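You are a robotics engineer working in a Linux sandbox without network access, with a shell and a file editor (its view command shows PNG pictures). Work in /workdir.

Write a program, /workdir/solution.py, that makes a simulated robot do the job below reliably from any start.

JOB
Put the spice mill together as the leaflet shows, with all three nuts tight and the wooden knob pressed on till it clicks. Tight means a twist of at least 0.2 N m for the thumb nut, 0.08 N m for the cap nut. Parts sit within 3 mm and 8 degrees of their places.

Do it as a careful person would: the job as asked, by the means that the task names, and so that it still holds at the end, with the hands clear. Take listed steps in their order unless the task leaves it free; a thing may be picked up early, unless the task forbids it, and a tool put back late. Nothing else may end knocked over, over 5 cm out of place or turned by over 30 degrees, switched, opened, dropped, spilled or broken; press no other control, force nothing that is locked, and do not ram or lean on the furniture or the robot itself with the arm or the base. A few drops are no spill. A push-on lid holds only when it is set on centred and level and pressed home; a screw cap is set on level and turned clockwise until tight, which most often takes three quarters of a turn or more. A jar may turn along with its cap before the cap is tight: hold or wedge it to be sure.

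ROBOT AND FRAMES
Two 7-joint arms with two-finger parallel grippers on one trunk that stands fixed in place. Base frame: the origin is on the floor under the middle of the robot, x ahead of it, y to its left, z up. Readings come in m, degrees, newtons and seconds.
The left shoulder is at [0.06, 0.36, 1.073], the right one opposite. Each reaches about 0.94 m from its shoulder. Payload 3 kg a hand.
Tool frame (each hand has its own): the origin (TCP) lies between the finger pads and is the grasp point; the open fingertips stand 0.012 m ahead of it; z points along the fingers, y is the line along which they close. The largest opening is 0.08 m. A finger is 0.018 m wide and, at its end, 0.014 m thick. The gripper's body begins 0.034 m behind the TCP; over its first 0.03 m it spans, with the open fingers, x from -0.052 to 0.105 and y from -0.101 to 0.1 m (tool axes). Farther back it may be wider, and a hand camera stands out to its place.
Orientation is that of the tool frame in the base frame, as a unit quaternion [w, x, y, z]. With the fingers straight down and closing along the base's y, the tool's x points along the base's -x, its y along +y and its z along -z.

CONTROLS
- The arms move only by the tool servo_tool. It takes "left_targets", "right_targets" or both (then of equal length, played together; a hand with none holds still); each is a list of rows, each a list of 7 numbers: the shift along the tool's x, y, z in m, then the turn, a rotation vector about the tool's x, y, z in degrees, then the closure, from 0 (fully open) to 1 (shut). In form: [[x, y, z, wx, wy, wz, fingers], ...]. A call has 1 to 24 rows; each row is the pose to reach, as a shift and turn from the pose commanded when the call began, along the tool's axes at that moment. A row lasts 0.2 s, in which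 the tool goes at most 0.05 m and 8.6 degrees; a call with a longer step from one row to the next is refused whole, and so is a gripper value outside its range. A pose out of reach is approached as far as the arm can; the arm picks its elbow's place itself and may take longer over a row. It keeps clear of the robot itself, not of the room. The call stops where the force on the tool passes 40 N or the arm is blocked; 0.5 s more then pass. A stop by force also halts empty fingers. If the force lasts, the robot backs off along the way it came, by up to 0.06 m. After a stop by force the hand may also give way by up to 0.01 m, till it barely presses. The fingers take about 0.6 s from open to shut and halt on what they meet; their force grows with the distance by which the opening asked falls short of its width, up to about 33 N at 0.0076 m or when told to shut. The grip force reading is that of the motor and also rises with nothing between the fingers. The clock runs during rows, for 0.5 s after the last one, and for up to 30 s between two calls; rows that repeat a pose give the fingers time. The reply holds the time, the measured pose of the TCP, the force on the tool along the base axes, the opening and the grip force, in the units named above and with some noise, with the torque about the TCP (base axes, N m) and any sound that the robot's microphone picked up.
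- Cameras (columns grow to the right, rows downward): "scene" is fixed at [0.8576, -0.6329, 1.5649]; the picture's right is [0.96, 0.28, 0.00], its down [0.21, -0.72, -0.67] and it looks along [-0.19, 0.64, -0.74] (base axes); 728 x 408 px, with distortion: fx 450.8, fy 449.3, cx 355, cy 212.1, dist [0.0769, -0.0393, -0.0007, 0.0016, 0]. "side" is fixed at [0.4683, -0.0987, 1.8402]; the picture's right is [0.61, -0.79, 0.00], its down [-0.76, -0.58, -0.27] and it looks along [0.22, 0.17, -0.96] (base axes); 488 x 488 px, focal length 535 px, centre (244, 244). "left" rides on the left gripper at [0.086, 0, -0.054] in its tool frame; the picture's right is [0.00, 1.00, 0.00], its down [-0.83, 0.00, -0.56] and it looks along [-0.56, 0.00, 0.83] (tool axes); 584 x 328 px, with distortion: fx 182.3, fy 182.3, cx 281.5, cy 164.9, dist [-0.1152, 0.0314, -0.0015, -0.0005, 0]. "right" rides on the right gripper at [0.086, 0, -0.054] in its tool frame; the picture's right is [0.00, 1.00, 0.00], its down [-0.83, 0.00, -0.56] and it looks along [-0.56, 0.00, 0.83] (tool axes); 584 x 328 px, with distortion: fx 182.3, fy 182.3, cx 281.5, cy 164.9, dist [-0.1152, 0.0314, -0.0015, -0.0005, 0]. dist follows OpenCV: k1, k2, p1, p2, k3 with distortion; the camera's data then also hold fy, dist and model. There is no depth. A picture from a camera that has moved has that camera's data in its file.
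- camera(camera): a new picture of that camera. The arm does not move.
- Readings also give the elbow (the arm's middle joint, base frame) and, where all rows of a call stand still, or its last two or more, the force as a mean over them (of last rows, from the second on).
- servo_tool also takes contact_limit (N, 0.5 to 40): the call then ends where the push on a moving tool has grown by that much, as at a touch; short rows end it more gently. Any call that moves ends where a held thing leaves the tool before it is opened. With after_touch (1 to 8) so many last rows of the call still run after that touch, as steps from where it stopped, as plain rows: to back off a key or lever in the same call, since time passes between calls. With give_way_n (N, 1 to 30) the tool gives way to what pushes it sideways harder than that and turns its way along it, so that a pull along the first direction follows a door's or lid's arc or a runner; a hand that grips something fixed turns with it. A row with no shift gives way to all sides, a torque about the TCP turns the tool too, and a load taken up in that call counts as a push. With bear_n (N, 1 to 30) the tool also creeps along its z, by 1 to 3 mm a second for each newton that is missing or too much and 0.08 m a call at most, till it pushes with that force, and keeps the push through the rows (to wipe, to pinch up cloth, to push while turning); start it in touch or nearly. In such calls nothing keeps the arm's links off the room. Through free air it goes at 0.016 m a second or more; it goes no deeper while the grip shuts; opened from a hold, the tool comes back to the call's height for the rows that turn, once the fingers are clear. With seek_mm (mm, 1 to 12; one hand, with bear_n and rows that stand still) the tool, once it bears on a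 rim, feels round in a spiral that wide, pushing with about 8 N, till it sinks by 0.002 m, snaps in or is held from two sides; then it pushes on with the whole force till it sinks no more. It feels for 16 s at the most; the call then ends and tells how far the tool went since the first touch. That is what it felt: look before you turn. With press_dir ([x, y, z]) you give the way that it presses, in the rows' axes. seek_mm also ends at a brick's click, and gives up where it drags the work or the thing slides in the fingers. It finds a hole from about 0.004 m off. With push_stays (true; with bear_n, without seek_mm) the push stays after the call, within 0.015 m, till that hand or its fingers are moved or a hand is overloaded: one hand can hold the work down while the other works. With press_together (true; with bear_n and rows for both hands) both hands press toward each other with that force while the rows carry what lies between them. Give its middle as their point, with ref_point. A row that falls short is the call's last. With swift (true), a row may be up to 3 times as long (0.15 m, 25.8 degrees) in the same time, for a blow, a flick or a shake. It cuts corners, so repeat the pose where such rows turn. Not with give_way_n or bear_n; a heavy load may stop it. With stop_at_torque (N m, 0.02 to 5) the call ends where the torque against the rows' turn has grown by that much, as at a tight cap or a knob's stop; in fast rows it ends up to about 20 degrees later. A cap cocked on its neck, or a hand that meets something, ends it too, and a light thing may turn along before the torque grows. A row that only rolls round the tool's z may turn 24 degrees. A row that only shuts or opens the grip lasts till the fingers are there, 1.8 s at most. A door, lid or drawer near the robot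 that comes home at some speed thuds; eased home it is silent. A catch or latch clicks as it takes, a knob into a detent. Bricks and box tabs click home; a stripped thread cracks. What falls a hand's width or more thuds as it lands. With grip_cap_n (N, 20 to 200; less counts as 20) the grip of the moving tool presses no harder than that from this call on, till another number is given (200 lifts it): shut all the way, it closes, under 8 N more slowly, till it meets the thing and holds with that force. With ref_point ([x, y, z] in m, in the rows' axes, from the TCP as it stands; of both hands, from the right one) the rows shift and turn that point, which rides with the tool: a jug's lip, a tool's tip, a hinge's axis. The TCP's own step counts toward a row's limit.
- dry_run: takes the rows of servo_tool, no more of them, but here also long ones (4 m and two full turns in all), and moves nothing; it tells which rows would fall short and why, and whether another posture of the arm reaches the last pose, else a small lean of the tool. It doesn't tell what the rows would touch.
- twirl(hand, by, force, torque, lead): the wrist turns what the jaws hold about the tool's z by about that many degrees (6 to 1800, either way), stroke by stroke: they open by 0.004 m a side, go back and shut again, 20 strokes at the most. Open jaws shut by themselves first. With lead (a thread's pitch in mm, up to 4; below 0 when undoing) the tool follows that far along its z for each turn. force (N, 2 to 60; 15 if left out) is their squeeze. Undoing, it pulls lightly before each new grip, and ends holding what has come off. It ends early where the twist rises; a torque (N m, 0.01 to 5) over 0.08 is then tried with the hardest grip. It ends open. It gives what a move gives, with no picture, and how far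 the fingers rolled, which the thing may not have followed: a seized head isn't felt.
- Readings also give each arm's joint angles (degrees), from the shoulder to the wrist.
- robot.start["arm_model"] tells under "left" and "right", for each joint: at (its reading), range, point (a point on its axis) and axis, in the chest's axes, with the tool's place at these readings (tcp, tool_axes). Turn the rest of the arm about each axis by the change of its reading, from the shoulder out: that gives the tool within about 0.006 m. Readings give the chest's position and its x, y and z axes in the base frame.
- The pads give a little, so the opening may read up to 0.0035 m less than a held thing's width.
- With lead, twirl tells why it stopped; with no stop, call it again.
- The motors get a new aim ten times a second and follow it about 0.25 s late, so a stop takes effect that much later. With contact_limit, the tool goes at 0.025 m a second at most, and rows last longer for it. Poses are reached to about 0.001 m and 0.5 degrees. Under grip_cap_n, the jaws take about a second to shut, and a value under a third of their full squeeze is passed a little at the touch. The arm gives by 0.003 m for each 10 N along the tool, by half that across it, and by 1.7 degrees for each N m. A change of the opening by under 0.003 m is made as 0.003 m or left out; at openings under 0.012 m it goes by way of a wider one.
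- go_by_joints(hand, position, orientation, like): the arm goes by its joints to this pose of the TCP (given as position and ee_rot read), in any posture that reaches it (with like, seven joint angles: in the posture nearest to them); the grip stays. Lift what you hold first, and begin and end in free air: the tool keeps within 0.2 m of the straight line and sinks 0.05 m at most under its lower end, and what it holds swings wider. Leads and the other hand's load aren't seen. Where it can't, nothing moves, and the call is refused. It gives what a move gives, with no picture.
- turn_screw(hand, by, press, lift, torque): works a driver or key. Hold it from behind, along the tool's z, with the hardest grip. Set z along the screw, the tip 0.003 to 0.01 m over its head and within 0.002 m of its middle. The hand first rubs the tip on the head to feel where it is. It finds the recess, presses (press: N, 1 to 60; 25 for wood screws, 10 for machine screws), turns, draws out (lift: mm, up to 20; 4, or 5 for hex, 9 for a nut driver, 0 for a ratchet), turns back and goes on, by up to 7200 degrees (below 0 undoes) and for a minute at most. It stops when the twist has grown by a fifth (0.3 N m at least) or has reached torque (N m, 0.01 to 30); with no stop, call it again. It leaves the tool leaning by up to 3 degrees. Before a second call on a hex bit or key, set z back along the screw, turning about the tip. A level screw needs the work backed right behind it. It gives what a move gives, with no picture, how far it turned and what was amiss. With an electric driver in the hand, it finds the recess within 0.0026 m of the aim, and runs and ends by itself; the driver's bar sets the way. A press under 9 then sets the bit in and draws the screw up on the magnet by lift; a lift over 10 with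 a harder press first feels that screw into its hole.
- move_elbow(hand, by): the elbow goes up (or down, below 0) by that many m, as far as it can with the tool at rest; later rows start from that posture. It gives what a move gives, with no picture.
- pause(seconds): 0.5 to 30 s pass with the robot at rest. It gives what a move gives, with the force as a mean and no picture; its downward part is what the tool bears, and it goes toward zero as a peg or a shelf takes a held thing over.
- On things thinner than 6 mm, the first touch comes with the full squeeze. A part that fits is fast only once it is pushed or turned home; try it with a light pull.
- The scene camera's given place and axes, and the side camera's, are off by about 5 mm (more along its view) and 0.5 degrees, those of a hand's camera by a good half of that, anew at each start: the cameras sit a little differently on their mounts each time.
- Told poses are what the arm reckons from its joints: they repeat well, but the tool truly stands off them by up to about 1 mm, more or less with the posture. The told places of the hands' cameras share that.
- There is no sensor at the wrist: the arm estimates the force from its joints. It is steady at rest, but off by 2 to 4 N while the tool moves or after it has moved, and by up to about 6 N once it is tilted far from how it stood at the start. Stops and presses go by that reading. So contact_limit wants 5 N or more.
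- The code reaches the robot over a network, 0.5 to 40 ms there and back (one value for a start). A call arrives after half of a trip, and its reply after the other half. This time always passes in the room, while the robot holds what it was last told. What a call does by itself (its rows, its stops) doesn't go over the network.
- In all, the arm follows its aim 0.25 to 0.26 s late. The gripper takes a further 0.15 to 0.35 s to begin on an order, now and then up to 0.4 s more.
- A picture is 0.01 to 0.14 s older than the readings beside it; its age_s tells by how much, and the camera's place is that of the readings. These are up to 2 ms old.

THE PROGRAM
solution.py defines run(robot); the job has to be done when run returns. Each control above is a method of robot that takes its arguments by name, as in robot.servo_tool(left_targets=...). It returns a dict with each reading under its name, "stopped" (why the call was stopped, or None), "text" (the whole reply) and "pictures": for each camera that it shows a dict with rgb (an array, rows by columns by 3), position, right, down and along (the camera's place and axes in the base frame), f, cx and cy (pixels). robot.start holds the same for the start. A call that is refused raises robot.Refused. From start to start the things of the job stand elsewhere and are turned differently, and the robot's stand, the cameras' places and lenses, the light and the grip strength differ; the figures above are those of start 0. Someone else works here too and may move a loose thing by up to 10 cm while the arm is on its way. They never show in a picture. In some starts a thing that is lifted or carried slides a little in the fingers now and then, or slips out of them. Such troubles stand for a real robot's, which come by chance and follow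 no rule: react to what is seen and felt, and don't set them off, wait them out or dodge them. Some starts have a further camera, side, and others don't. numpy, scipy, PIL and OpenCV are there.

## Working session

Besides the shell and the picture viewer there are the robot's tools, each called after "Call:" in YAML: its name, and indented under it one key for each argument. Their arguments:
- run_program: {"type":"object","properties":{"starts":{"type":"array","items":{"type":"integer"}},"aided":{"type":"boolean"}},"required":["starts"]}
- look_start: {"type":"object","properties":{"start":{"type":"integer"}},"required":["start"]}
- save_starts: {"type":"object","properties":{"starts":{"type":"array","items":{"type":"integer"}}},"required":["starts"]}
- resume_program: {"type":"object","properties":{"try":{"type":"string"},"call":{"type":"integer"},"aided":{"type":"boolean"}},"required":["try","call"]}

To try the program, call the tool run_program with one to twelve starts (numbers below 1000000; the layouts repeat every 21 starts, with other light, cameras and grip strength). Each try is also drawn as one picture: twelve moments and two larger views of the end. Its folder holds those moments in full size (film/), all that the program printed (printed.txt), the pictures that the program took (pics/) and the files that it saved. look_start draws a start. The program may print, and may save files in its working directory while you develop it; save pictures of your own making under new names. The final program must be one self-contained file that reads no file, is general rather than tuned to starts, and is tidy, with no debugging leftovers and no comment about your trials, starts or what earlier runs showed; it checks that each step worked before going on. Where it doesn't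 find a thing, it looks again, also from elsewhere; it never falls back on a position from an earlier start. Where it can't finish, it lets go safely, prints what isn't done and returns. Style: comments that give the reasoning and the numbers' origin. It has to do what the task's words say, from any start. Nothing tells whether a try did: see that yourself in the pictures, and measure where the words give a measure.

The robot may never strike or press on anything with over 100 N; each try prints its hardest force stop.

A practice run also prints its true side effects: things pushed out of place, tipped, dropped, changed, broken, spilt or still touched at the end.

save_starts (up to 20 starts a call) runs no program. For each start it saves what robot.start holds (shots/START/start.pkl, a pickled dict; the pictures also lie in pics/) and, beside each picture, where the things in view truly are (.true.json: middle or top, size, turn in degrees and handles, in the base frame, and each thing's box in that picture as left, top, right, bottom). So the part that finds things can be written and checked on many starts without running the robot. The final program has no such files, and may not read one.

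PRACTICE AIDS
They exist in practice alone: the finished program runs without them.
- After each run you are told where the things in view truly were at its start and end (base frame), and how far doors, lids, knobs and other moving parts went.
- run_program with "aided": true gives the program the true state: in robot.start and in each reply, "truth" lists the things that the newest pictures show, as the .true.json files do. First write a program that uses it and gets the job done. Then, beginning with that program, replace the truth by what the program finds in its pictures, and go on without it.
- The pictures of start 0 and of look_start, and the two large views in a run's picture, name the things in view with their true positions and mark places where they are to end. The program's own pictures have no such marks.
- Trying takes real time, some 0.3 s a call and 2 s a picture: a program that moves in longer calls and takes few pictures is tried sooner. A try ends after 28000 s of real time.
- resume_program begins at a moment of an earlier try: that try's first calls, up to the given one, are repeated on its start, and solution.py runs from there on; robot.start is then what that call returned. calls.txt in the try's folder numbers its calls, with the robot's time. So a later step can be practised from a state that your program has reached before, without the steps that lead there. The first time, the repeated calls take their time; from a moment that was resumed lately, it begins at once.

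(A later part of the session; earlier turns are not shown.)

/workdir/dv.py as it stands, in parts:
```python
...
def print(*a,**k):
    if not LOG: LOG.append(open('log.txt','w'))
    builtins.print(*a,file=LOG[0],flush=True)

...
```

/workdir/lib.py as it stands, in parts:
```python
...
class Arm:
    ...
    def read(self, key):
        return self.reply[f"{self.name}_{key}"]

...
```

Call:
run_program:
  starts: [300,301,302,303,304,305,306,307,308,309]
  aided: true

```text
start 300: the program ran to its end; ended at 1645 s after 1312 calls; force stops 0; side effects: none; picture: runs/045_start300/film.png
truly, at the start (base frame, m): mill case middle [0.777, 0.089, 0.82], turned -90.0 degrees; spice drawer middle [0.662, 0.221, 0.761], turned -85.0 degrees; mill shaft middle [0.776, 0.228, 0.813], turned -83.0 degrees; cone burr middle [0.758, 0.311, 0.752], turned -67.0 degrees; ring burr middle [0.709, 0.404, 0.75], turned -92.0 degrees; brass hopper middle [0.9, 0.318, 0.761], turned -89.0 degrees; iron bridge middle [0.857, -0.1, 0.745], turned -103.0 degrees; bronze bush middle [0.786, -0.108, 0.75], turned -94.0 degrees; spacer ring middle [0.731, -0.034, 0.746], turned -121.0 degrees; crank arm middle [0.708, -0.131, 0.753], turned -101.0 degrees; thumb nut middle [0.792, -0.202, 0.748], turned -110.0 degrees; thumb nut middle [0.857, -0.308, 0.748], turned -66.0 degrees; cap nut middle [0.717, -0.232, 0.751], turned -94.0 degrees; wooden knob middle [0.779, -0.283, 0.757], turned -108.0 degrees; shaft holder middle [0.776, 0.228, 0.753], turned -83.0 degrees
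truly, at the end (base frame, m): mill case middle [0.777, 0.089, 0.82], turned -90.0 degrees; spice drawer middle [0.662, 0.221, 0.761], turned -85.0 degrees; mill shaft middle [0.777, 0.089, 0.866], turned -150.0 degrees; cone burr middle [0.753, 0.216, 0.778], turned -74.0 degrees; ring burr middle [0.661, 0.324, 0.75], turned -127.0 degrees; brass hopper middle [0.783, 0.356, 0.761], turned -120.0 degrees; iron bridge middle [0.857, -0.1, 0.745], turned -103.0 degrees; bronze bush middle [0.779, -0.126, 0.75], turned -93.0 degrees; spacer ring middle [0.731, -0.034, 0.746], turned -121.0 degrees; crank arm middle [0.709, -0.131, 0.753], turned -100.0 degrees; thumb nut middle [0.81, -0.216, 0.748], turned -110.0 degrees; thumb nut middle [0.645, 0.054, 0.748], turned 105.0 degrees; cap nut middle [0.774, -0.224, 0.751], turned -111.0 degrees; wooden knob middle [0.779, -0.283, 0.757], turned -108.0 degrees; shaft holder middle [0.776, 0.228, 0.753], turned -83.0 degrees; star knob middle [0.67, 0.695, 0.751], turned -90.0 degrees
hopper/cone:ok1 second thumb nut/crank:ok1 bush/bridge:ok1 thumb nut/knob:ok1 ring/cone:ok2 cone/holder:FAIL6

start 301: the program ran to its end; ended at 2144 s after 1649 calls; force stops 0; side effects: none; picture: runs/045_start301/film.png
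truly, at the start (base frame, m): mill case middle [0.804, 0.091, 0.82], turned -88.0 degrees; spice drawer middle [0.648, 0.158, 0.761], turned -100.0 degrees; mill shaft middle [0.811, 0.232, 0.813], turned -64.0 degrees; cone burr middle [0.741, 0.319, 0.752], turned -102.0 degrees; ring burr middle [0.689, 0.374, 0.75], turned -90.0 degrees; brass hopper middle [0.841, 0.363, 0.761], turned -89.0 degrees; iron bridge middle [0.848, -0.106, 0.745], turned -94.0 degrees; bronze bush middle [0.784, -0.06, 0.75], turned -78.0 degrees; spacer ring middle [0.686, -0.107, 0.746], turned -117.0 degrees; crank arm middle [0.622, -0.004, 0.753], turned -70.0 degrees; thumb nut middle [0.789, -0.205, 0.748], turned -108.0 degrees; thumb nut middle [0.825, -0.329, 0.748], turned -62.0 degrees; cap nut middle [0.777, -0.273, 0.751], turned -110.0 degrees; wooden knob middle [0.677, -0.219, 0.757], turned -120.0 degrees
truly, at the end (base frame, m): mill case middle [0.788, 0.094, 0.82], turned -92.0 degrees; spice drawer middle [0.626, 0.241, 0.761], turned -59.0 degrees; mill shaft middle [0.788, 0.094, 0.866], turned -43.0 degrees; cone burr middle [0.741, 0.319, 0.752], turned -102.0 degrees; ring burr middle [0.647, 0.259, 0.77], turned -154.0 degrees; brass hopper middle [0.841, 0.363, 0.761], turned -89.0 degrees; iron bridge middle [0.63, 0.01, 0.745], turned -13.0 degrees; bronze bush middle [0.786, -0.058, 0.75], turned -78.0 degrees; spacer ring middle [0.811, -0.141, 0.746], turned -115.0 degrees; crank arm middle [0.702, -0.089, 0.753], turned -46.0 degrees; thumb nut middle [0.646, -0.14, 0.75], turned -86.0 degrees; thumb nut middle [0.825, -0.329, 0.748], turned -62.0 degrees; cap nut middle [0.777, -0.273, 0.751], turned -110.0 degrees; wooden knob middle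 [0.664, -0.233, 0.752], turned -60.0 degrees; star knob middle [0.67, 0.695, 0.751], turned -90.0 degrees; shaft holder middle [0.811, 0.232, 0.753], turned -64.0 degrees
crank/spacer:ok3 bridge/bush:ok4 knob/second thumb nut:ok1 spacer/crank:ok1 ring/drawer:FAIL6 second thumb nut/knob:ok1

start 302: the program ran to its end; ended at 1212 s after 1023 calls; force stops 0; side effects: none; picture: runs/045_start302/film.png
truly, at the start (base frame, m): mill case middle [0.751, 0.073, 0.82], turned -98.0 degrees; spice drawer middle [0.623, 0.218, 0.761], turned -96.0 degrees; mill shaft middle [0.792, 0.242, 0.813], turned -67.0 degrees; cone burr middle [0.772, 0.356, 0.752], turned -71.0 degrees; ring burr middle [0.653, 0.362, 0.75], turned -61.0 degrees; brass hopper middle [0.88, 0.366, 0.761], turned -111.0 degrees; iron bridge middle [0.822, -0.152, 0.745], turned -78.0 degrees; bronze bush middle [0.641, 0.056, 0.75], turned -74.0 degrees; spacer ring middle [0.74, -0.092, 0.746], turned -68.0 degrees; crank arm middle [0.612, -0.132, 0.753], turned -123.0 degrees; thumb nut middle [0.737, -0.208, 0.748], turned -69.0 degrees; thumb nut middle [0.702, -0.287, 0.748], turned -73.0 degrees; cap nut middle [0.799, -0.249, 0.751], turned -88.0 degrees; wooden knob middle [0.665, -0.215, 0.757], turned -103.0 degrees; shaft holder middle [0.792, 0.242, 0.753], turned -67.0 degrees
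truly, at the end (base frame, m): mill case middle [0.751, 0.073, 0.82], turned -98.0 degrees; spice drawer middle [0.623, 0.218, 0.761], turned -96.0 degrees; mill shaft middle [0.751, 0.073, 0.866], turned -87.0 degrees; cone burr middle [0.735, 0.384, 0.752], turned -23.0 degrees; ring burr middle [0.675, 0.325, 0.75], turned 143.0 degrees; brass hopper middle [0.88, 0.366, 0.761], turned -111.0 degrees; iron bridge middle [0.822, -0.152, 0.745], turned -78.0 degrees; bronze bush middle [0.691, -0.14, 0.75], turned -75.0 degrees; spacer ring middle [0.74, -0.092, 0.746], turned -68.0 degrees; crank arm middle [0.628, -0.091, 0.753], turned -140.0 degrees; thumb nut middle [0.751, -0.186, 0.748], turned -120.0 degrees; thumb nut middle [0.702, -0.287, 0.748], turned -73.0 degrees; cap nut middle [0.799, -0.249, 0.751], turned -88.0 degrees; wooden knob middle [0.675, -0.215, 0.757], turned -100.0 degrees; shaft holder middle [0.79, 0.241, 0.753], turned -68.0 degrees; star knob middle [0.67, 0.695, 0.751], turned -90.0 degrees
bush/crank:ok1 crank/bush:ok1 ring/holder:ok2 cone/holder:ok1 thumb nut/knob:ok1 knob/thumb nut:ok2

start 303: the program ran to its end; ended at 1204 s after 1016 calls; force stops 1, the hardest at 40 N; side effects: none; picture: runs/045_start303/film.png
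truly, at the start (base frame, m): mill case middle [0.755, 0.069, 0.82], turned -78.0 degrees; spice drawer middle [0.715, 0.216, 0.761], turned -81.0 degrees; mill shaft middle [0.827, 0.252, 0.813], turned -81.0 degrees; cone burr middle [0.758, 0.294, 0.752], turned -63.0 degrees; ring burr middle [0.599, 0.306, 0.75], turned -68.0 degrees; brass hopper middle [0.873, 0.372, 0.761], turned -53.0 degrees; iron bridge middle [0.826, -0.152, 0.745], turned -89.0 degrees; bronze bush middle [0.641, -0.026, 0.75], turned -105.0 degrees; spacer ring middle [0.756, -0.172, 0.746], turned -95.0 degrees; crank arm middle [0.676, -0.133, 0.753], turned -114.0 degrees; thumb nut middle [0.768, -0.232, 0.748], turned -91.0 degrees; thumb nut middle [0.803, -0.341, 0.748], turned -78.0 degrees; cap nut middle [0.878, -0.292, 0.751], turned -114.0 degrees; wooden knob middle [0.578, -0.151, 0.757], turned -100.0 degrees; shaft holder middle [0.827, 0.252, 0.753], turned -81.0 degrees
truly, at the end (base frame, m): mill case middle [0.755, 0.069, 0.82], turned -78.0 degrees; spice drawer middle [0.715, 0.216, 0.761], turned -81.0 degrees; mill shaft middle [0.755, 0.07, 0.866], turned -98.0 degrees; cone burr middle [0.758, 0.294, 0.752], turned -63.0 degrees; ring burr middle [0.675, -0.244, 0.75], turned 44.0 degrees; brass hopper middle [0.873, 0.372, 0.761], turned -53.0 degrees; iron bridge middle [0.765, -0.125, 0.745], turned -89.0 degrees; bronze bush middle [0.641, -0.027, 0.75], turned -105.0 degrees; spacer ring middle [0.813, -0.157, 0.746], turned -101.0 degrees; crank arm middle [0.689, -0.119, 0.753], turned -113.0 degrees; thumb nut middle [0.768, -0.232, 0.748], turned -90.0 degrees; thumb nut middle [0.794, -0.301, 0.75], turned -108.0 degrees; cap nut middle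 [0.878, -0.292, 0.751], turned -114.0 degrees; wooden knob middle [0.631, 0.055, 0.757], turned 121.0 degrees; star knob middle [0.67, 0.695, 0.751], turned -90.0 degrees; shaft holder middle [0.827, 0.252, 0.753], turned -81.0 degrees
crank/bush:ok2 ring/drawer:ok1 thumb nut/second thumb nut:ok2 spacer/bridge:ok1 knob/crank:ok1 bridge/spacer:ok2

start 304: the program ran to its end; ended at 2127 s after 1863 calls; force stops 0; side effects: mill ring on the floor; picture: runs/045_start304/film.png
truly, at the start (base frame, m): mill case middle [0.785, 0.053, 0.82], turned -77.0 degrees; spice drawer middle [0.68, 0.251, 0.761], turned -87.0 degrees; mill shaft middle [0.83, 0.245, 0.813], turned -105.0 degrees; cone burr middle [0.753, 0.379, 0.752], turned -83.0 degrees; ring burr middle [0.621, 0.374, 0.75], turned -68.0 degrees; brass hopper middle [0.856, 0.352, 0.761], turned -80.0 degrees; iron bridge middle [0.832, -0.15, 0.745], turned -91.0 degrees; bronze bush middle [0.703, -0.092, 0.75], turned -118.0 degrees; spacer ring middle [0.751, -0.121, 0.746], turned -106.0 degrees; crank arm middle [0.6, -0.024, 0.753], turned -91.0 degrees; thumb nut middle [0.775, -0.237, 0.748], turned -105.0 degrees; thumb nut middle [0.649, -0.297, 0.748], turned -107.0 degrees; cap nut middle [0.72, -0.285, 0.751], turned -81.0 degrees; wooden knob middle [0.721, -0.178, 0.757], turned -96.0 degrees; shaft holder middle [0.83, 0.245, 0.753], turned -105.0 degrees
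truly, at the end (base frame, m): mill case middle [0.761, 0.057, 0.82], turned -78.0 degrees; spice drawer middle [0.681, 0.25, 0.761], turned -86.0 degrees; mill shaft middle [0.761, 0.057, 0.866], turned -115.0 degrees; cone burr middle [0.63, 0.161, 0.752], turned -54.0 degrees; brass hopper middle [0.779, 0.389, 0.761], turned -27.0 degrees; iron bridge middle [0.832, -0.15, 0.745], turned -91.0 degrees; bronze bush middle [0.703, -0.092, 0.75], turned -118.0 degrees; spacer ring middle [0.645, -0.155, 0.746], turned -106.0 degrees; crank arm middle [0.6, -0.024, 0.753], turned -91.0 degrees; thumb nut middle [0.775, -0.237, 0.748], turned -105.0 degrees; thumb nut middle [0.644, -0.305, 0.748], turned 76.0 degrees; cap nut middle [0.63, -0.23, 0.751], turned 88.0 degrees; wooden knob middle [0.75, -0.155, 0.757], turned -96.0 degrees; star knob middle [0.67, 0.695, 0.751], turned -90.0 degrees; shaft holder middle [0.829, 0.245, 0.753], turned -105.0 degrees
thumb nut/cap nut:ok1 spacer/bush:ok2 cap nut/thumb nut:ok1 cone/hopper:ok5 knob/bush:ok1 ring/drawer:FAIL6

start 305: the program ran to its end; ended at 3039 s after 2395 calls; force stops 1, the hardest at 40 N; side effects: none; picture: runs/045_start305/film.png
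truly, at the start (base frame, m): mill case middle [0.795, 0.034, 0.82], turned -101.0 degrees; spice drawer middle [0.677, 0.175, 0.761], turned -91.0 degrees; mill shaft middle [0.856, 0.184, 0.813], turned -81.0 degrees; cone burr middle [0.648, 0.342, 0.752], turned -113.0 degrees; ring burr middle [0.771, 0.251, 0.75], turned -78.0 degrees; brass hopper middle [0.899, 0.317, 0.761], turned -88.0 degrees; iron bridge middle [0.837, -0.158, 0.745], turned -109.0 degrees; bronze bush middle [0.711, -0.089, 0.75], turned -93.0 degrees; spacer ring middle [0.666, -0.156, 0.746], turned -117.0 degrees; crank arm middle [0.628, -0.062, 0.753], turned -111.0 degrees; thumb nut middle [0.764, -0.213, 0.748], turned -101.0 degrees; thumb nut middle [0.845, -0.332, 0.748], turned -89.0 degrees; cap nut middle [0.763, -0.284, 0.751], turned -60.0 degrees; wooden knob middle [0.677, -0.229, 0.757], turned -95.0 degrees
truly, at the end (base frame, m): mill case middle [0.769, 0.036, 0.82], turned -103.0 degrees; spice drawer middle [0.678, 0.136, 0.761], turned -65.0 degrees; mill shaft middle [0.77, 0.036, 0.866], turned -96.0 degrees; cone burr middle [0.648, 0.342, 0.752], turned -113.0 degrees; ring burr middle [0.704, 0.137, 0.766], turned 175.0 degrees; brass hopper middle [0.799, 0.155, 0.774], turned 97.0 degrees; iron bridge middle [0.766, -0.14, 0.745], turned -44.0 degrees; bronze bush middle [0.719, 0.268, 0.751], turned 162.0 degrees; spacer ring middle [0.666, -0.156, 0.746], turned -117.0 degrees; crank arm middle [0.628, -0.062, 0.753], turned -111.0 degrees; thumb nut middle [0.644, 0.225, 0.753], turned 150.0 degrees; thumb nut middle [0.811, -0.246, 0.748], turned 15.0 degrees; cap nut middle [0.761, -0.285, 0.751], turned -60.0 degrees; wooden knob middle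 [0.677, -0.229, 0.757], turned -95.0 degrees; star knob middle [0.67, 0.695, 0.751], turned -90.0 degrees
ring/drawer:FAIL6 bush/spacer:FAIL6 bridge/second thumb nut:ok1 hopper/holder:FAIL6 second thumb nut/drawer:FAIL6 thumb nut/cap nut:ok1

start 306: the program ran to its end; ended at 2302 s after 1771 calls; force stops 0; side effects: none; picture: runs/045_start306/film.png
truly, at the start (base frame, m): mill case middle [0.758, 0.096, 0.82], turned -81.0 degrees; spice drawer middle [0.68, 0.249, 0.761], turned -93.0 degrees; mill shaft middle [0.807, 0.235, 0.813], turned -112.0 degrees; cone burr middle [0.754, 0.332, 0.752], turned -117.0 degrees; ring burr middle [0.688, 0.324, 0.75], turned -88.0 degrees; brass hopper middle [0.837, 0.358, 0.761], turned -87.0 degrees; iron bridge middle [0.829, -0.134, 0.745], turned -96.0 degrees; bronze bush middle [0.874, -0.036, 0.75], turned -125.0 degrees; spacer ring middle [0.707, -0.038, 0.746], turned -114.0 degrees; crank arm middle [0.613, -0.043, 0.753], turned -80.0 degrees; thumb nut middle [0.716, -0.226, 0.748], turned -71.0 degrees; thumb nut middle [0.798, -0.294, 0.748], turned -125.0 degrees; cap nut middle [0.782, -0.239, 0.751], turned -59.0 degrees; wooden knob middle [0.627, -0.163, 0.757], turned -73.0 degrees; shaft holder middle [0.807, 0.235, 0.753], turned -112.0 degrees
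truly, at the end (base frame, m): mill case middle [0.758, 0.096, 0.82], turned -81.0 degrees; spice drawer middle [0.63, 0.175, 0.761], turned -33.0 degrees; mill shaft middle [0.758, 0.096, 0.866], turned -121.0 degrees; cone burr middle [0.768, 0.338, 0.752], turned -110.0 degrees; ring burr middle [0.645, 0.07, 0.75], turned -39.0 degrees; brass hopper middle [0.658, 0.312, 0.761], turned 39.0 degrees; iron bridge middle [0.811, -0.156, 0.745], turned -88.0 degrees; bronze bush middle [0.874, -0.036, 0.75], turned -125.0 degrees; spacer ring middle [0.71, -0.036, 0.746], turned -115.0 degrees; crank arm middle [0.703, -0.09, 0.753], turned -66.0 degrees; thumb nut middle [0.63, 0.01, 0.748], turned 57.0 degrees; thumb nut middle [0.799, -0.294, 0.748], turned -125.0 degrees; cap nut middle [0.816, -0.168, 0.761], turned -96.0 degrees; wooden knob middle [0.627, -0.163, 0.757], turned -73.0 degrees; star knob middle [0.67, 0.695, 0.751], turned -90.0 degrees; shaft holder middle [0.807, 0.235, 0.753], turned -112.0 degrees
crank/spacer:ok3 hopper/cone:ok1 second thumb nut/cap nut:ok1 ring/hopper:ok1 bridge/cap nut:ok3 cap nut/bridge:FAIL6

start 307: the program ran to its end; ended at 1868 s after 1716 calls; force stops 0; side effects: none; picture: runs/045_start307/film.png
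truly, at the start (base frame, m): mill case middle [0.792, 0.06, 0.82], turned -117.0 degrees; spice drawer middle [0.623, 0.253, 0.761], turned -78.0 degrees; mill shaft middle [0.834, 0.25, 0.813], turned -109.0 degrees; cone burr middle [0.815, 0.323, 0.752], turned -103.0 degrees; ring burr middle [0.669, 0.393, 0.75], turned -118.0 degrees; brass hopper middle [0.777, 0.404, 0.761], turned -88.0 degrees; iron bridge middle [0.855, -0.119, 0.745], turned -75.0 degrees; bronze bush middle [0.749, -0.092, 0.75], turned -60.0 degrees; spacer ring middle [0.795, -0.157, 0.746], turned -93.0 degrees; crank arm middle [0.631, 0.009, 0.753], turned -100.0 degrees; thumb nut middle [0.762, -0.226, 0.748], turned -96.0 degrees; thumb nut middle [0.687, -0.315, 0.748], turned -75.0 degrees; cap nut middle [0.83, -0.295, 0.751], turned -127.0 degrees; wooden knob middle [0.675, -0.23, 0.757], turned -111.0 degrees; shaft holder middle [0.834, 0.25, 0.753], turned -109.0 degrees
truly, at the end (base frame, m): mill case middle [0.785, 0.059, 0.82], turned -118.0 degrees; spice drawer middle [0.623, 0.253, 0.761], turned -78.0 degrees; mill shaft middle [0.785, 0.059, 0.866], turned -126.0 degrees; cone burr middle [0.815, 0.325, 0.752], turned -102.0 degrees; ring burr middle [0.811, 0.346, 0.77], turned -100.0 degrees; brass hopper middle [0.812, 0.345, 0.771], turned -92.0 degrees; iron bridge middle [0.855, -0.119, 0.745], turned -75.0 degrees; bronze bush middle [0.63, -0.111, 0.75], turned 129.0 degrees; spacer ring middle [0.894, 0.039, 0.746], turned -125.0 degrees; crank arm middle [0.631, 0.009, 0.753], turned -100.0 degrees; thumb nut middle [0.781, -0.111, 0.748], turned -96.0 degrees; thumb nut middle [0.704, -0.155, 0.748], turned -77.0 degrees; cap nut middle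 [0.83, -0.295, 0.751], turned -127.0 degrees; wooden knob middle [0.675, -0.23, 0.757], turned -111.0 degrees; star knob middle [0.67, 0.695, 0.751], turned -90.0 degrees; shaft holder middle [0.834, 0.25, 0.753], turned -109.0 degrees
spacer/bridge:FAIL6 thumb nut/second thumb nut:ok1 bush/thumb nut:ok1 ring/hopper:FAIL6 second thumb nut/thumb nut:ok1 hopper/cone:FAIL6

start 308: the program ran to its end; ended at 6905 s after 4573 calls; force stops 0; side effects: mill dome on the floor; picture: runs/045_start308/film.png
truly, at the start (base frame, m): mill case middle [0.737, 0.049, 0.82], turned -94.0 degrees; spice drawer middle [0.649, 0.275, 0.761], turned -75.0 degrees; mill shaft middle [0.784, 0.215, 0.813], turned -117.0 degrees; cone burr middle [0.771, 0.29, 0.752], turned -62.0 degrees; ring burr middle [0.699, 0.356, 0.75], turned -88.0 degrees; brass hopper middle [0.901, 0.356, 0.761], turned -54.0 degrees; iron bridge middle [0.844, -0.168, 0.745], turned -91.0 degrees; bronze bush middle [0.649, -0.062, 0.75], turned -101.0 degrees; spacer ring middle [0.781, -0.177, 0.746], turned -73.0 degrees; crank arm middle [0.671, -0.155, 0.753], turned -86.0 degrees; thumb nut middle [0.798, -0.233, 0.748], turned -93.0 degrees; thumb nut middle [0.811, -0.324, 0.748], turned -107.0 degrees; cap nut middle [0.932, -0.226, 0.751], turned -60.0 degrees; wooden knob middle [0.741, -0.301, 0.757], turned -78.0 degrees; shaft holder middle [0.784, 0.215, 0.753], turned -117.0 degrees
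truly, at the end (base frame, m): mill case middle [0.737, 0.049, 0.82], turned -94.0 degrees; spice drawer middle [0.629, 0.251, 0.761], turned -115.0 degrees; mill shaft middle [0.737, 0.05, 0.866], turned -146.0 degrees; cone burr middle [0.771, 0.29, 0.752], turned -62.0 degrees; ring burr middle [0.699, 0.356, 0.75], turned -88.0 degrees; brass hopper middle [0.81, 0.388, 0.761], turned 129.0 degrees; iron bridge middle [0.78, -0.201, 0.745], turned -7.0 degrees; bronze bush middle [0.659, -0.155, 0.75], turned -167.0 degrees; spacer ring middle [0.63, 0.175, 0.746], turned 84.0 degrees; crank arm middle [0.809, -0.11, 0.753], turned -86.0 degrees; thumb nut middle [0.798, -0.236, 0.748], turned -93.0 degrees; thumb nut middle [0.811, -0.324, 0.748], turned -107.0 degrees; wooden knob middle [0.735, -0.305, 0.757], turned -87.0 degrees; star knob middle [0.67, 0.695, 0.751], turned -90.0 degrees; shaft holder middle [0.784, 0.215, 0.753], turned -117.0 degrees
knob/spacer:ok2 bridge/second thumb nut:ok3 spacer/bush:ok3 cap nut/thumb nut:FAIL6 bush/crank:FAIL6 ring/crank:FAIL6

start 309: the program ran to its end; ended at 1456 s after 1218 calls; force stops 0; side effects: none; picture: runs/045_start309/film.png
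truly, at the start (base frame, m): mill case middle [0.779, 0.08, 0.82], turned -55.0 degrees; spice drawer middle [0.62, 0.243, 0.761], turned -86.0 degrees; mill shaft middle [0.841, 0.246, 0.813], turned -104.0 degrees; cone burr middle [0.751, 0.344, 0.752], turned -90.0 degrees; ring burr middle [0.682, 0.351, 0.75], turned -86.0 degrees; brass hopper middle [0.924, 0.368, 0.761], turned -78.0 degrees; iron bridge middle [0.817, -0.114, 0.745], turned -96.0 degrees; bronze bush middle [0.763, -0.107, 0.75], turned -67.0 degrees; spacer ring middle [0.682, -0.069, 0.746], turned -56.0 degrees; crank arm middle [0.585, -0.013, 0.753], turned -86.0 degrees; thumb nut middle [0.751, -0.245, 0.748], turned -104.0 degrees; thumb nut middle [0.751, -0.331, 0.748], turned -93.0 degrees; cap nut middle [0.802, -0.219, 0.751], turned -55.0 degrees; wooden knob middle [0.601, -0.118, 0.757], turned -97.0 degrees; shaft holder middle [0.841, 0.246, 0.753], turned -104.0 degrees
truly, at the end (base frame, m): 
hopper/holder:ok1 bridge/bush:ok1 cap nut/second thumb nut:ok2 spacer/cap nut:ok1 knob/cap nut:ok2 cone/bridge:ok3
```

```bash
cd /workdir && cat > t48.py <<'E'
import glob,re,sys
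for d in sorted(glob.glob(f'runs/{sys.argv[1]}_start*')):
    for blk in open(d+'/log.txt').read().split('===== ')[1:]:
        res=re.search(r'RESULT (.*)',blk); name=blk.split('\n')[0].replace('second ','')
        if not res or (len(sys.argv)>2 and sys.argv[2] not in res.group(1)): continue
        sv=re.search(r'survey t=.*?(\{.*\})',blk.split('DROPPED')[-1])
        ev=[]
        for l in blk.split('DROPPED')[-1].splitlines():
            if l.startswith('MISHAP') and 'forced' not in l: ev.append('!'+re.sub(r'the |Mishap|MISHAP |[()\'"]','',l.split(') [')[0])[:34])
            elif l.startswith('  stir '): ev.append('STIR'+('-inf' if 'inf' in l else ''))
            elif 'examined '+name in l.replace('second ',''):
                m=re.search(r'examined [a-z ]+ ([-\d.]+)',l); e=re.search(r'err \[([^\]]*)\] tilt (\d+)',l); z=re.search(r'lean (\d+)',l)
                ev.append(f"{m.group(1)}"+(f"(l{z.group(1)}/{e.group(2)},e{max(abs(float(x)) for x in e.group(1).split()):.0f})" if e else ''))
            elif l.startswith('  drag'): ev.append('DRAG')
            elif l.startswith('  grasped'): ev.append('G')
        print(d[-3:],res.group(1),sv and sv.group(1).replace(' ',''),' '.join(ev)[:330])
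E
python3 t48.py 045 FAIL
```

```text
300 cone/holder:FAIL6 {} 0.46(l100/0,e70) 0.28(l0/0,e6) 0.40(l0/0,e114) !not found: cone STIR-inf 0.53(l0/0,e89) G !cone is not where it was 0.55(l0/0,e130) G !cone is not where it was 0.50(l100/0,e162) G !cone is not where it was 0.46(l100/0,e115) G !cone is not where it was
301 ring/drawer:FAIL6 {'ring':(647,259,740,53)} 0.25(l90/53,e44) 0.40(l90/53,e436) 0.33(l90/53,e316) !not found: ring STIR-inf 0.16(l0/53,e19) 0.39(l90/53,e445) !not found: ring STIR-inf 0.34(l0/53,e40) 0.28(l0/53,e440) !ring was not found 0.23(l90/53,e46) 0.38(l90/53,e351) 0.34(l90/53,e446) !ring was not found STIR-inf 0.27(l0/53,e19) 0.36(l0/53,e437) !ring was not found STI
304 ring/drawer:FAIL6 {} 0.36 0.42 !not found: ring STIR-inf 0.32 0.39 !not found: ring STIR-inf 0.26 0.35 !ring was not found 0.29 0.46 !no hand can get at ring 0.30 0.38 !ring was not found STIR-inf
305 ring/drawer:FAIL6 {'ring':(701,161,744,90)} 0.37(l90/90,e320) 0.30(l0/90,e247) !not found: ring STIR-inf 0.26(l0/90,e257) 0.34(l0/90,e319) !not found: ring 0.30(l90/90,e329) 0.22(l90/90,e216) !ring was not found 0.38(l0/90,e316) 0.23(l90/90,e261) !ring was not found STIR-inf 0.26(l90/90,e254) 0.37(l0/90,e323) !ring was not found STIR-inf
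305 bush/spacer:FAIL6 {'ring':(701,161,744,90),'bush':(701,-108,740,180)} 0.79(l180/180,e1) G 0.79(l68/68,e1) !fingers did not get down to bush 0.74(l68/68,e1) !fingers did not get down to bush 0.79(l68/68,e1) !fingers did not get down to bush 0.84(l68/68,e1) !fingers did not get down to bush 0.74(l68/68,e1) !fingers did not get down to bush
305 hopper/holder:FAIL6 {'ring':(705,159,744,90),'hopper':(800,146,722,75),'bush':(719,268,733,68)} 0.66(l74/75,e1) DRAG 0.71(l74/75,e1) !no hand can get at hopper 0.74(l74/75,e1) !no hand can get at hopper 0.68(l74/75,e1) !no hand can get at hopper 0.65(l74/75,e3) !no hand can get at hopper
305 second thumb nut/drawer:FAIL6 {'ring':(705,159,744,90),'hopper':(789,154,722,75),'bush':(719,268,733,68)} 0.00 0.23(l0/0,e26) !not found: second thumb nut 0.27(l0/0,e18) !not found: second thumb nut 0.26(l0/0,e16) !second thumb nut was not found 0.31(l90/0,e37) !second thumb nut was not found STIR 0.80(l180/180,e0) G 0.69(l90/90,e1) !fingers did not get down to second
306 cap nut/bridge:FAIL6 {'ring':(645,70,740,180)} STIR-inf 0.46(l90/0,e141) !not found: cap nut, cone STIR-inf 0.38(l90/0,e156) 0.51(l0/0,e490) !not found: cap nut, cone STIR-inf 0.46(l90/0,e142) !cap nut was not found STIR-inf 0.45(l90/0,e141) !cap nut was not found STIR-inf 0.57(l90/0,e490) G !cap nut is not where it was
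307 spacer/bridge:FAIL6 {} 0.88(l0/0,e1) !no hand can get at spacer !no hand can get at spacer !no hand can get at spacer !no hand can get at spacer !no hand can get at spacer
307 ring/hopper:FAIL6 {'ring':(783,404,751,180)} 0.35(l0/180,e21) 0.27(l90/180,e478) 0.25(l90/180,e191) !not found: ring 0.10(l90/180,e193) 0.25(l90/180,e480) !not found: ring 0.22(l0/180,e178) 0.29(l90/180,e486) !ring was not found 0.29(l90/180,e481) 0.34(l90/180,e212) 0.26(l90/180,e25) !ring was not found 0.18(l0/180,e176) 0.24(l0/180,e484) !ring was not found
307 hopper/cone:FAIL6 {'ring':(811,346,749,158),'hopper':(812,345,733,22)} 0.32(l0/22,e4) !hopper was not found
308 cap nut/thumb nut:FAIL6 {'spacer':(630,175,740,180)} 0.48 0.49 !not found: cap nut STIR-inf 0.42 0.44 !not found: cap nut STIR-inf 0.47 0.31 !cap nut was not found STIR-inf 0.55 G !cap nut is not where it was 0.39 !cap nut was not found STIR-inf
308 bush/crank:FAIL6 {'bush':(767,-100,736,87),'spacer':(630,175,740,180)} 0.85(l90/87,e2) G 0.82(l90/87,e2) G 0.80(l0/0,e2) DRAG 0.86(l68/68,e2) G 0.75(l0/0,e1) DRAG 0.82(l0/0,e2) DRAG 0.83(l68/68,e2) G 0.83(l0/0,e2) DRAG 0.79(l68/68,e1) G 0.81(l0/0,e1) DRAG 0.81(l68/69,e2) G 0.75(l0/0,e1) DRAG 0.79(l68/69,e1) !bush could not be taken 0.83(l68/69,e1) G 0.87(l0/0,e1) DRAG 0.80(l68/69,e1) G 0.84(l0/0,e2
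308 ring/crank:FAIL6 {'spacer':(630,175,740,180)} G G G G G G G G G G G G !ring could not be taken G G G G G G G G G G G G !ring could not be taken G G G G G G G G G G G G !ring could not be taken G G G G G G G G G G G G !ring could not be taken G G G G G G G G G G G G !ring could not be taken G G G G G G G G G G G G !ring could not be taken
```

```bash
cd /workdir && ls && cat mk.sh final.py head.txt && wc -l src/*.py
```

```text
ba.py
base0.py
crop.py
crop2.py
d1.py
d2.py
d3.py
dev.py
dims.py
dims2.py
ds.py
dv.py
e1.py
e2.py
e3.py
e4.py
e5.py
e_.py
ed.py
emb.py
final.py
final_solution.py
head.txt
land.py
layouts.pkl
leaflets.pkl
lg.sh
lib.py
mk.sh
mont.py
ms.sh
o.png
o1.txt
o1b.txt
o2.png
o2.txt
o2b.txt
ov.py
pics
rect.py
rs.sh
runs
shots
sim.py
solution.py
src
src_033
src_034
src_035
src_037
src_039
src_040
src_041
src_043
src_v1
src_v2
start0
sv.py
t1.py
t10.py
t11.py
t12.py
t13.py
t14.py
t15.py
t16.py
t17.py
t18.py
t19.py
t2.py
t20.py
t21.py
t22.py
t23.py
t24.py
t25.py
t26.py
t27.py
t28.py
t29.py
t3.py
t30.py
t31.py
t32.py
t33.py
t34.py
t35.py
t36.py
t37.py
t38.py
t39.py
t4.py
t40.py
t41.py
t42.py
t43.py
t44.py
t45.py
t46.py
t47.py
t48.py
t5.py
t6.py
t7.py
t8.py
t9.py
tf.py
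tmp
tplan.py
tplan2.py
tv.py
x1.py
x10.py
x11.py
x12.py
x2.py
x3.py
x4.py
x5.py
x6.py
x7.py
x8.py
x9.py
xb.py
xc.py
y1.py
y2.py
y3.py
y4.py
y5.py
y6.py
y7.py
#!/bin/bash
cd /workdir; cat src/[a-y]_*.py > lib.py
import re,subprocess,ast
subprocess.run('./mk.sh')
s=open('lib.py').read()
s=''.join(l for l in s.splitlines(True) if not re.match(r'\s*(self|job)\.note\(',l))
assert 'note(' not in s
s=open('head.txt').read()+'\n'+s
ast.parse(s)
open('final_solution.py','w').write(s)
# unused locals / names
tree=ast.parse(s)
for f in ast.walk(tree):
    if isinstance(f,ast.FunctionDef):
        st={n.id for n in ast.walk(f) if isinstance(n,ast.Name) and isinstance(n.ctx,ast.Store)}|{a.arg for a in f.args.args}
        ld={n.id for n in ast.walk(f) if isinstance(n,ast.Name) and isinstance(n.ctx,ast.Load)}
        u=st-ld-{'_','self'}
        if u: print('unused in',f.name,u)
names=[n.name for n in ast.walk(tree) if isinstance(n,(ast.FunctionDef,ast.ClassDef))]+[t.id for n in tree.body if isinstance(n,ast.Assign) for tt in n.targets for t in ast.walk(tt) if isinstance(t,ast.Name)]+[a.asname or a.name for n in tree.body if isinstance(n,(ast.Import,ast.ImportFrom)) for a in n.names]
for n in set(names):
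    if len(re.findall(r'\b'+n+r'\b',s))<2 and not n.startswith('__'): print('once',n)
attrs={n.attr for n in ast.walk(tree) if isinstance(n,ast.Attribute) and isinstance(n.ctx,ast.Store)}-{n.attr for n in ast.walk(tree) if isinstance(n,ast.Attribute) and isinstance(n.ctx,ast.Load)}
print('attrs never read',attrs, len(s.splitlines()),'lines, longest',max(map(len,s.splitlines())))
"""Puts the spice mill together as its leaflet shows.

The hands' cameras are calibrated on the mill's case, and every part is found by its colour and by fitting the edges
of a small solid model. Grips are planned against those models. A part is looked at before it is grasped, while it
hangs over its place and after it has been let go, and is lowered by feel. When a step fails, the table is looked
over anew, what has fallen is set upright, and the step is tried again.

The parts' sizes and seats were measured in pictures; those of the hand and the arm come from the robot's data.
"""
   231 src/a_geom.py
    43 src/b_models.py
   203 src/c_view.py
   148 src/d_arm.py
   253 src/e_plan.py
   159 src/f_find.py
   126 src/g_bench.py
   260 src/h_eyes.py
   304 src/i_hands.py
   364 src/j_job.py
  2091 total
```

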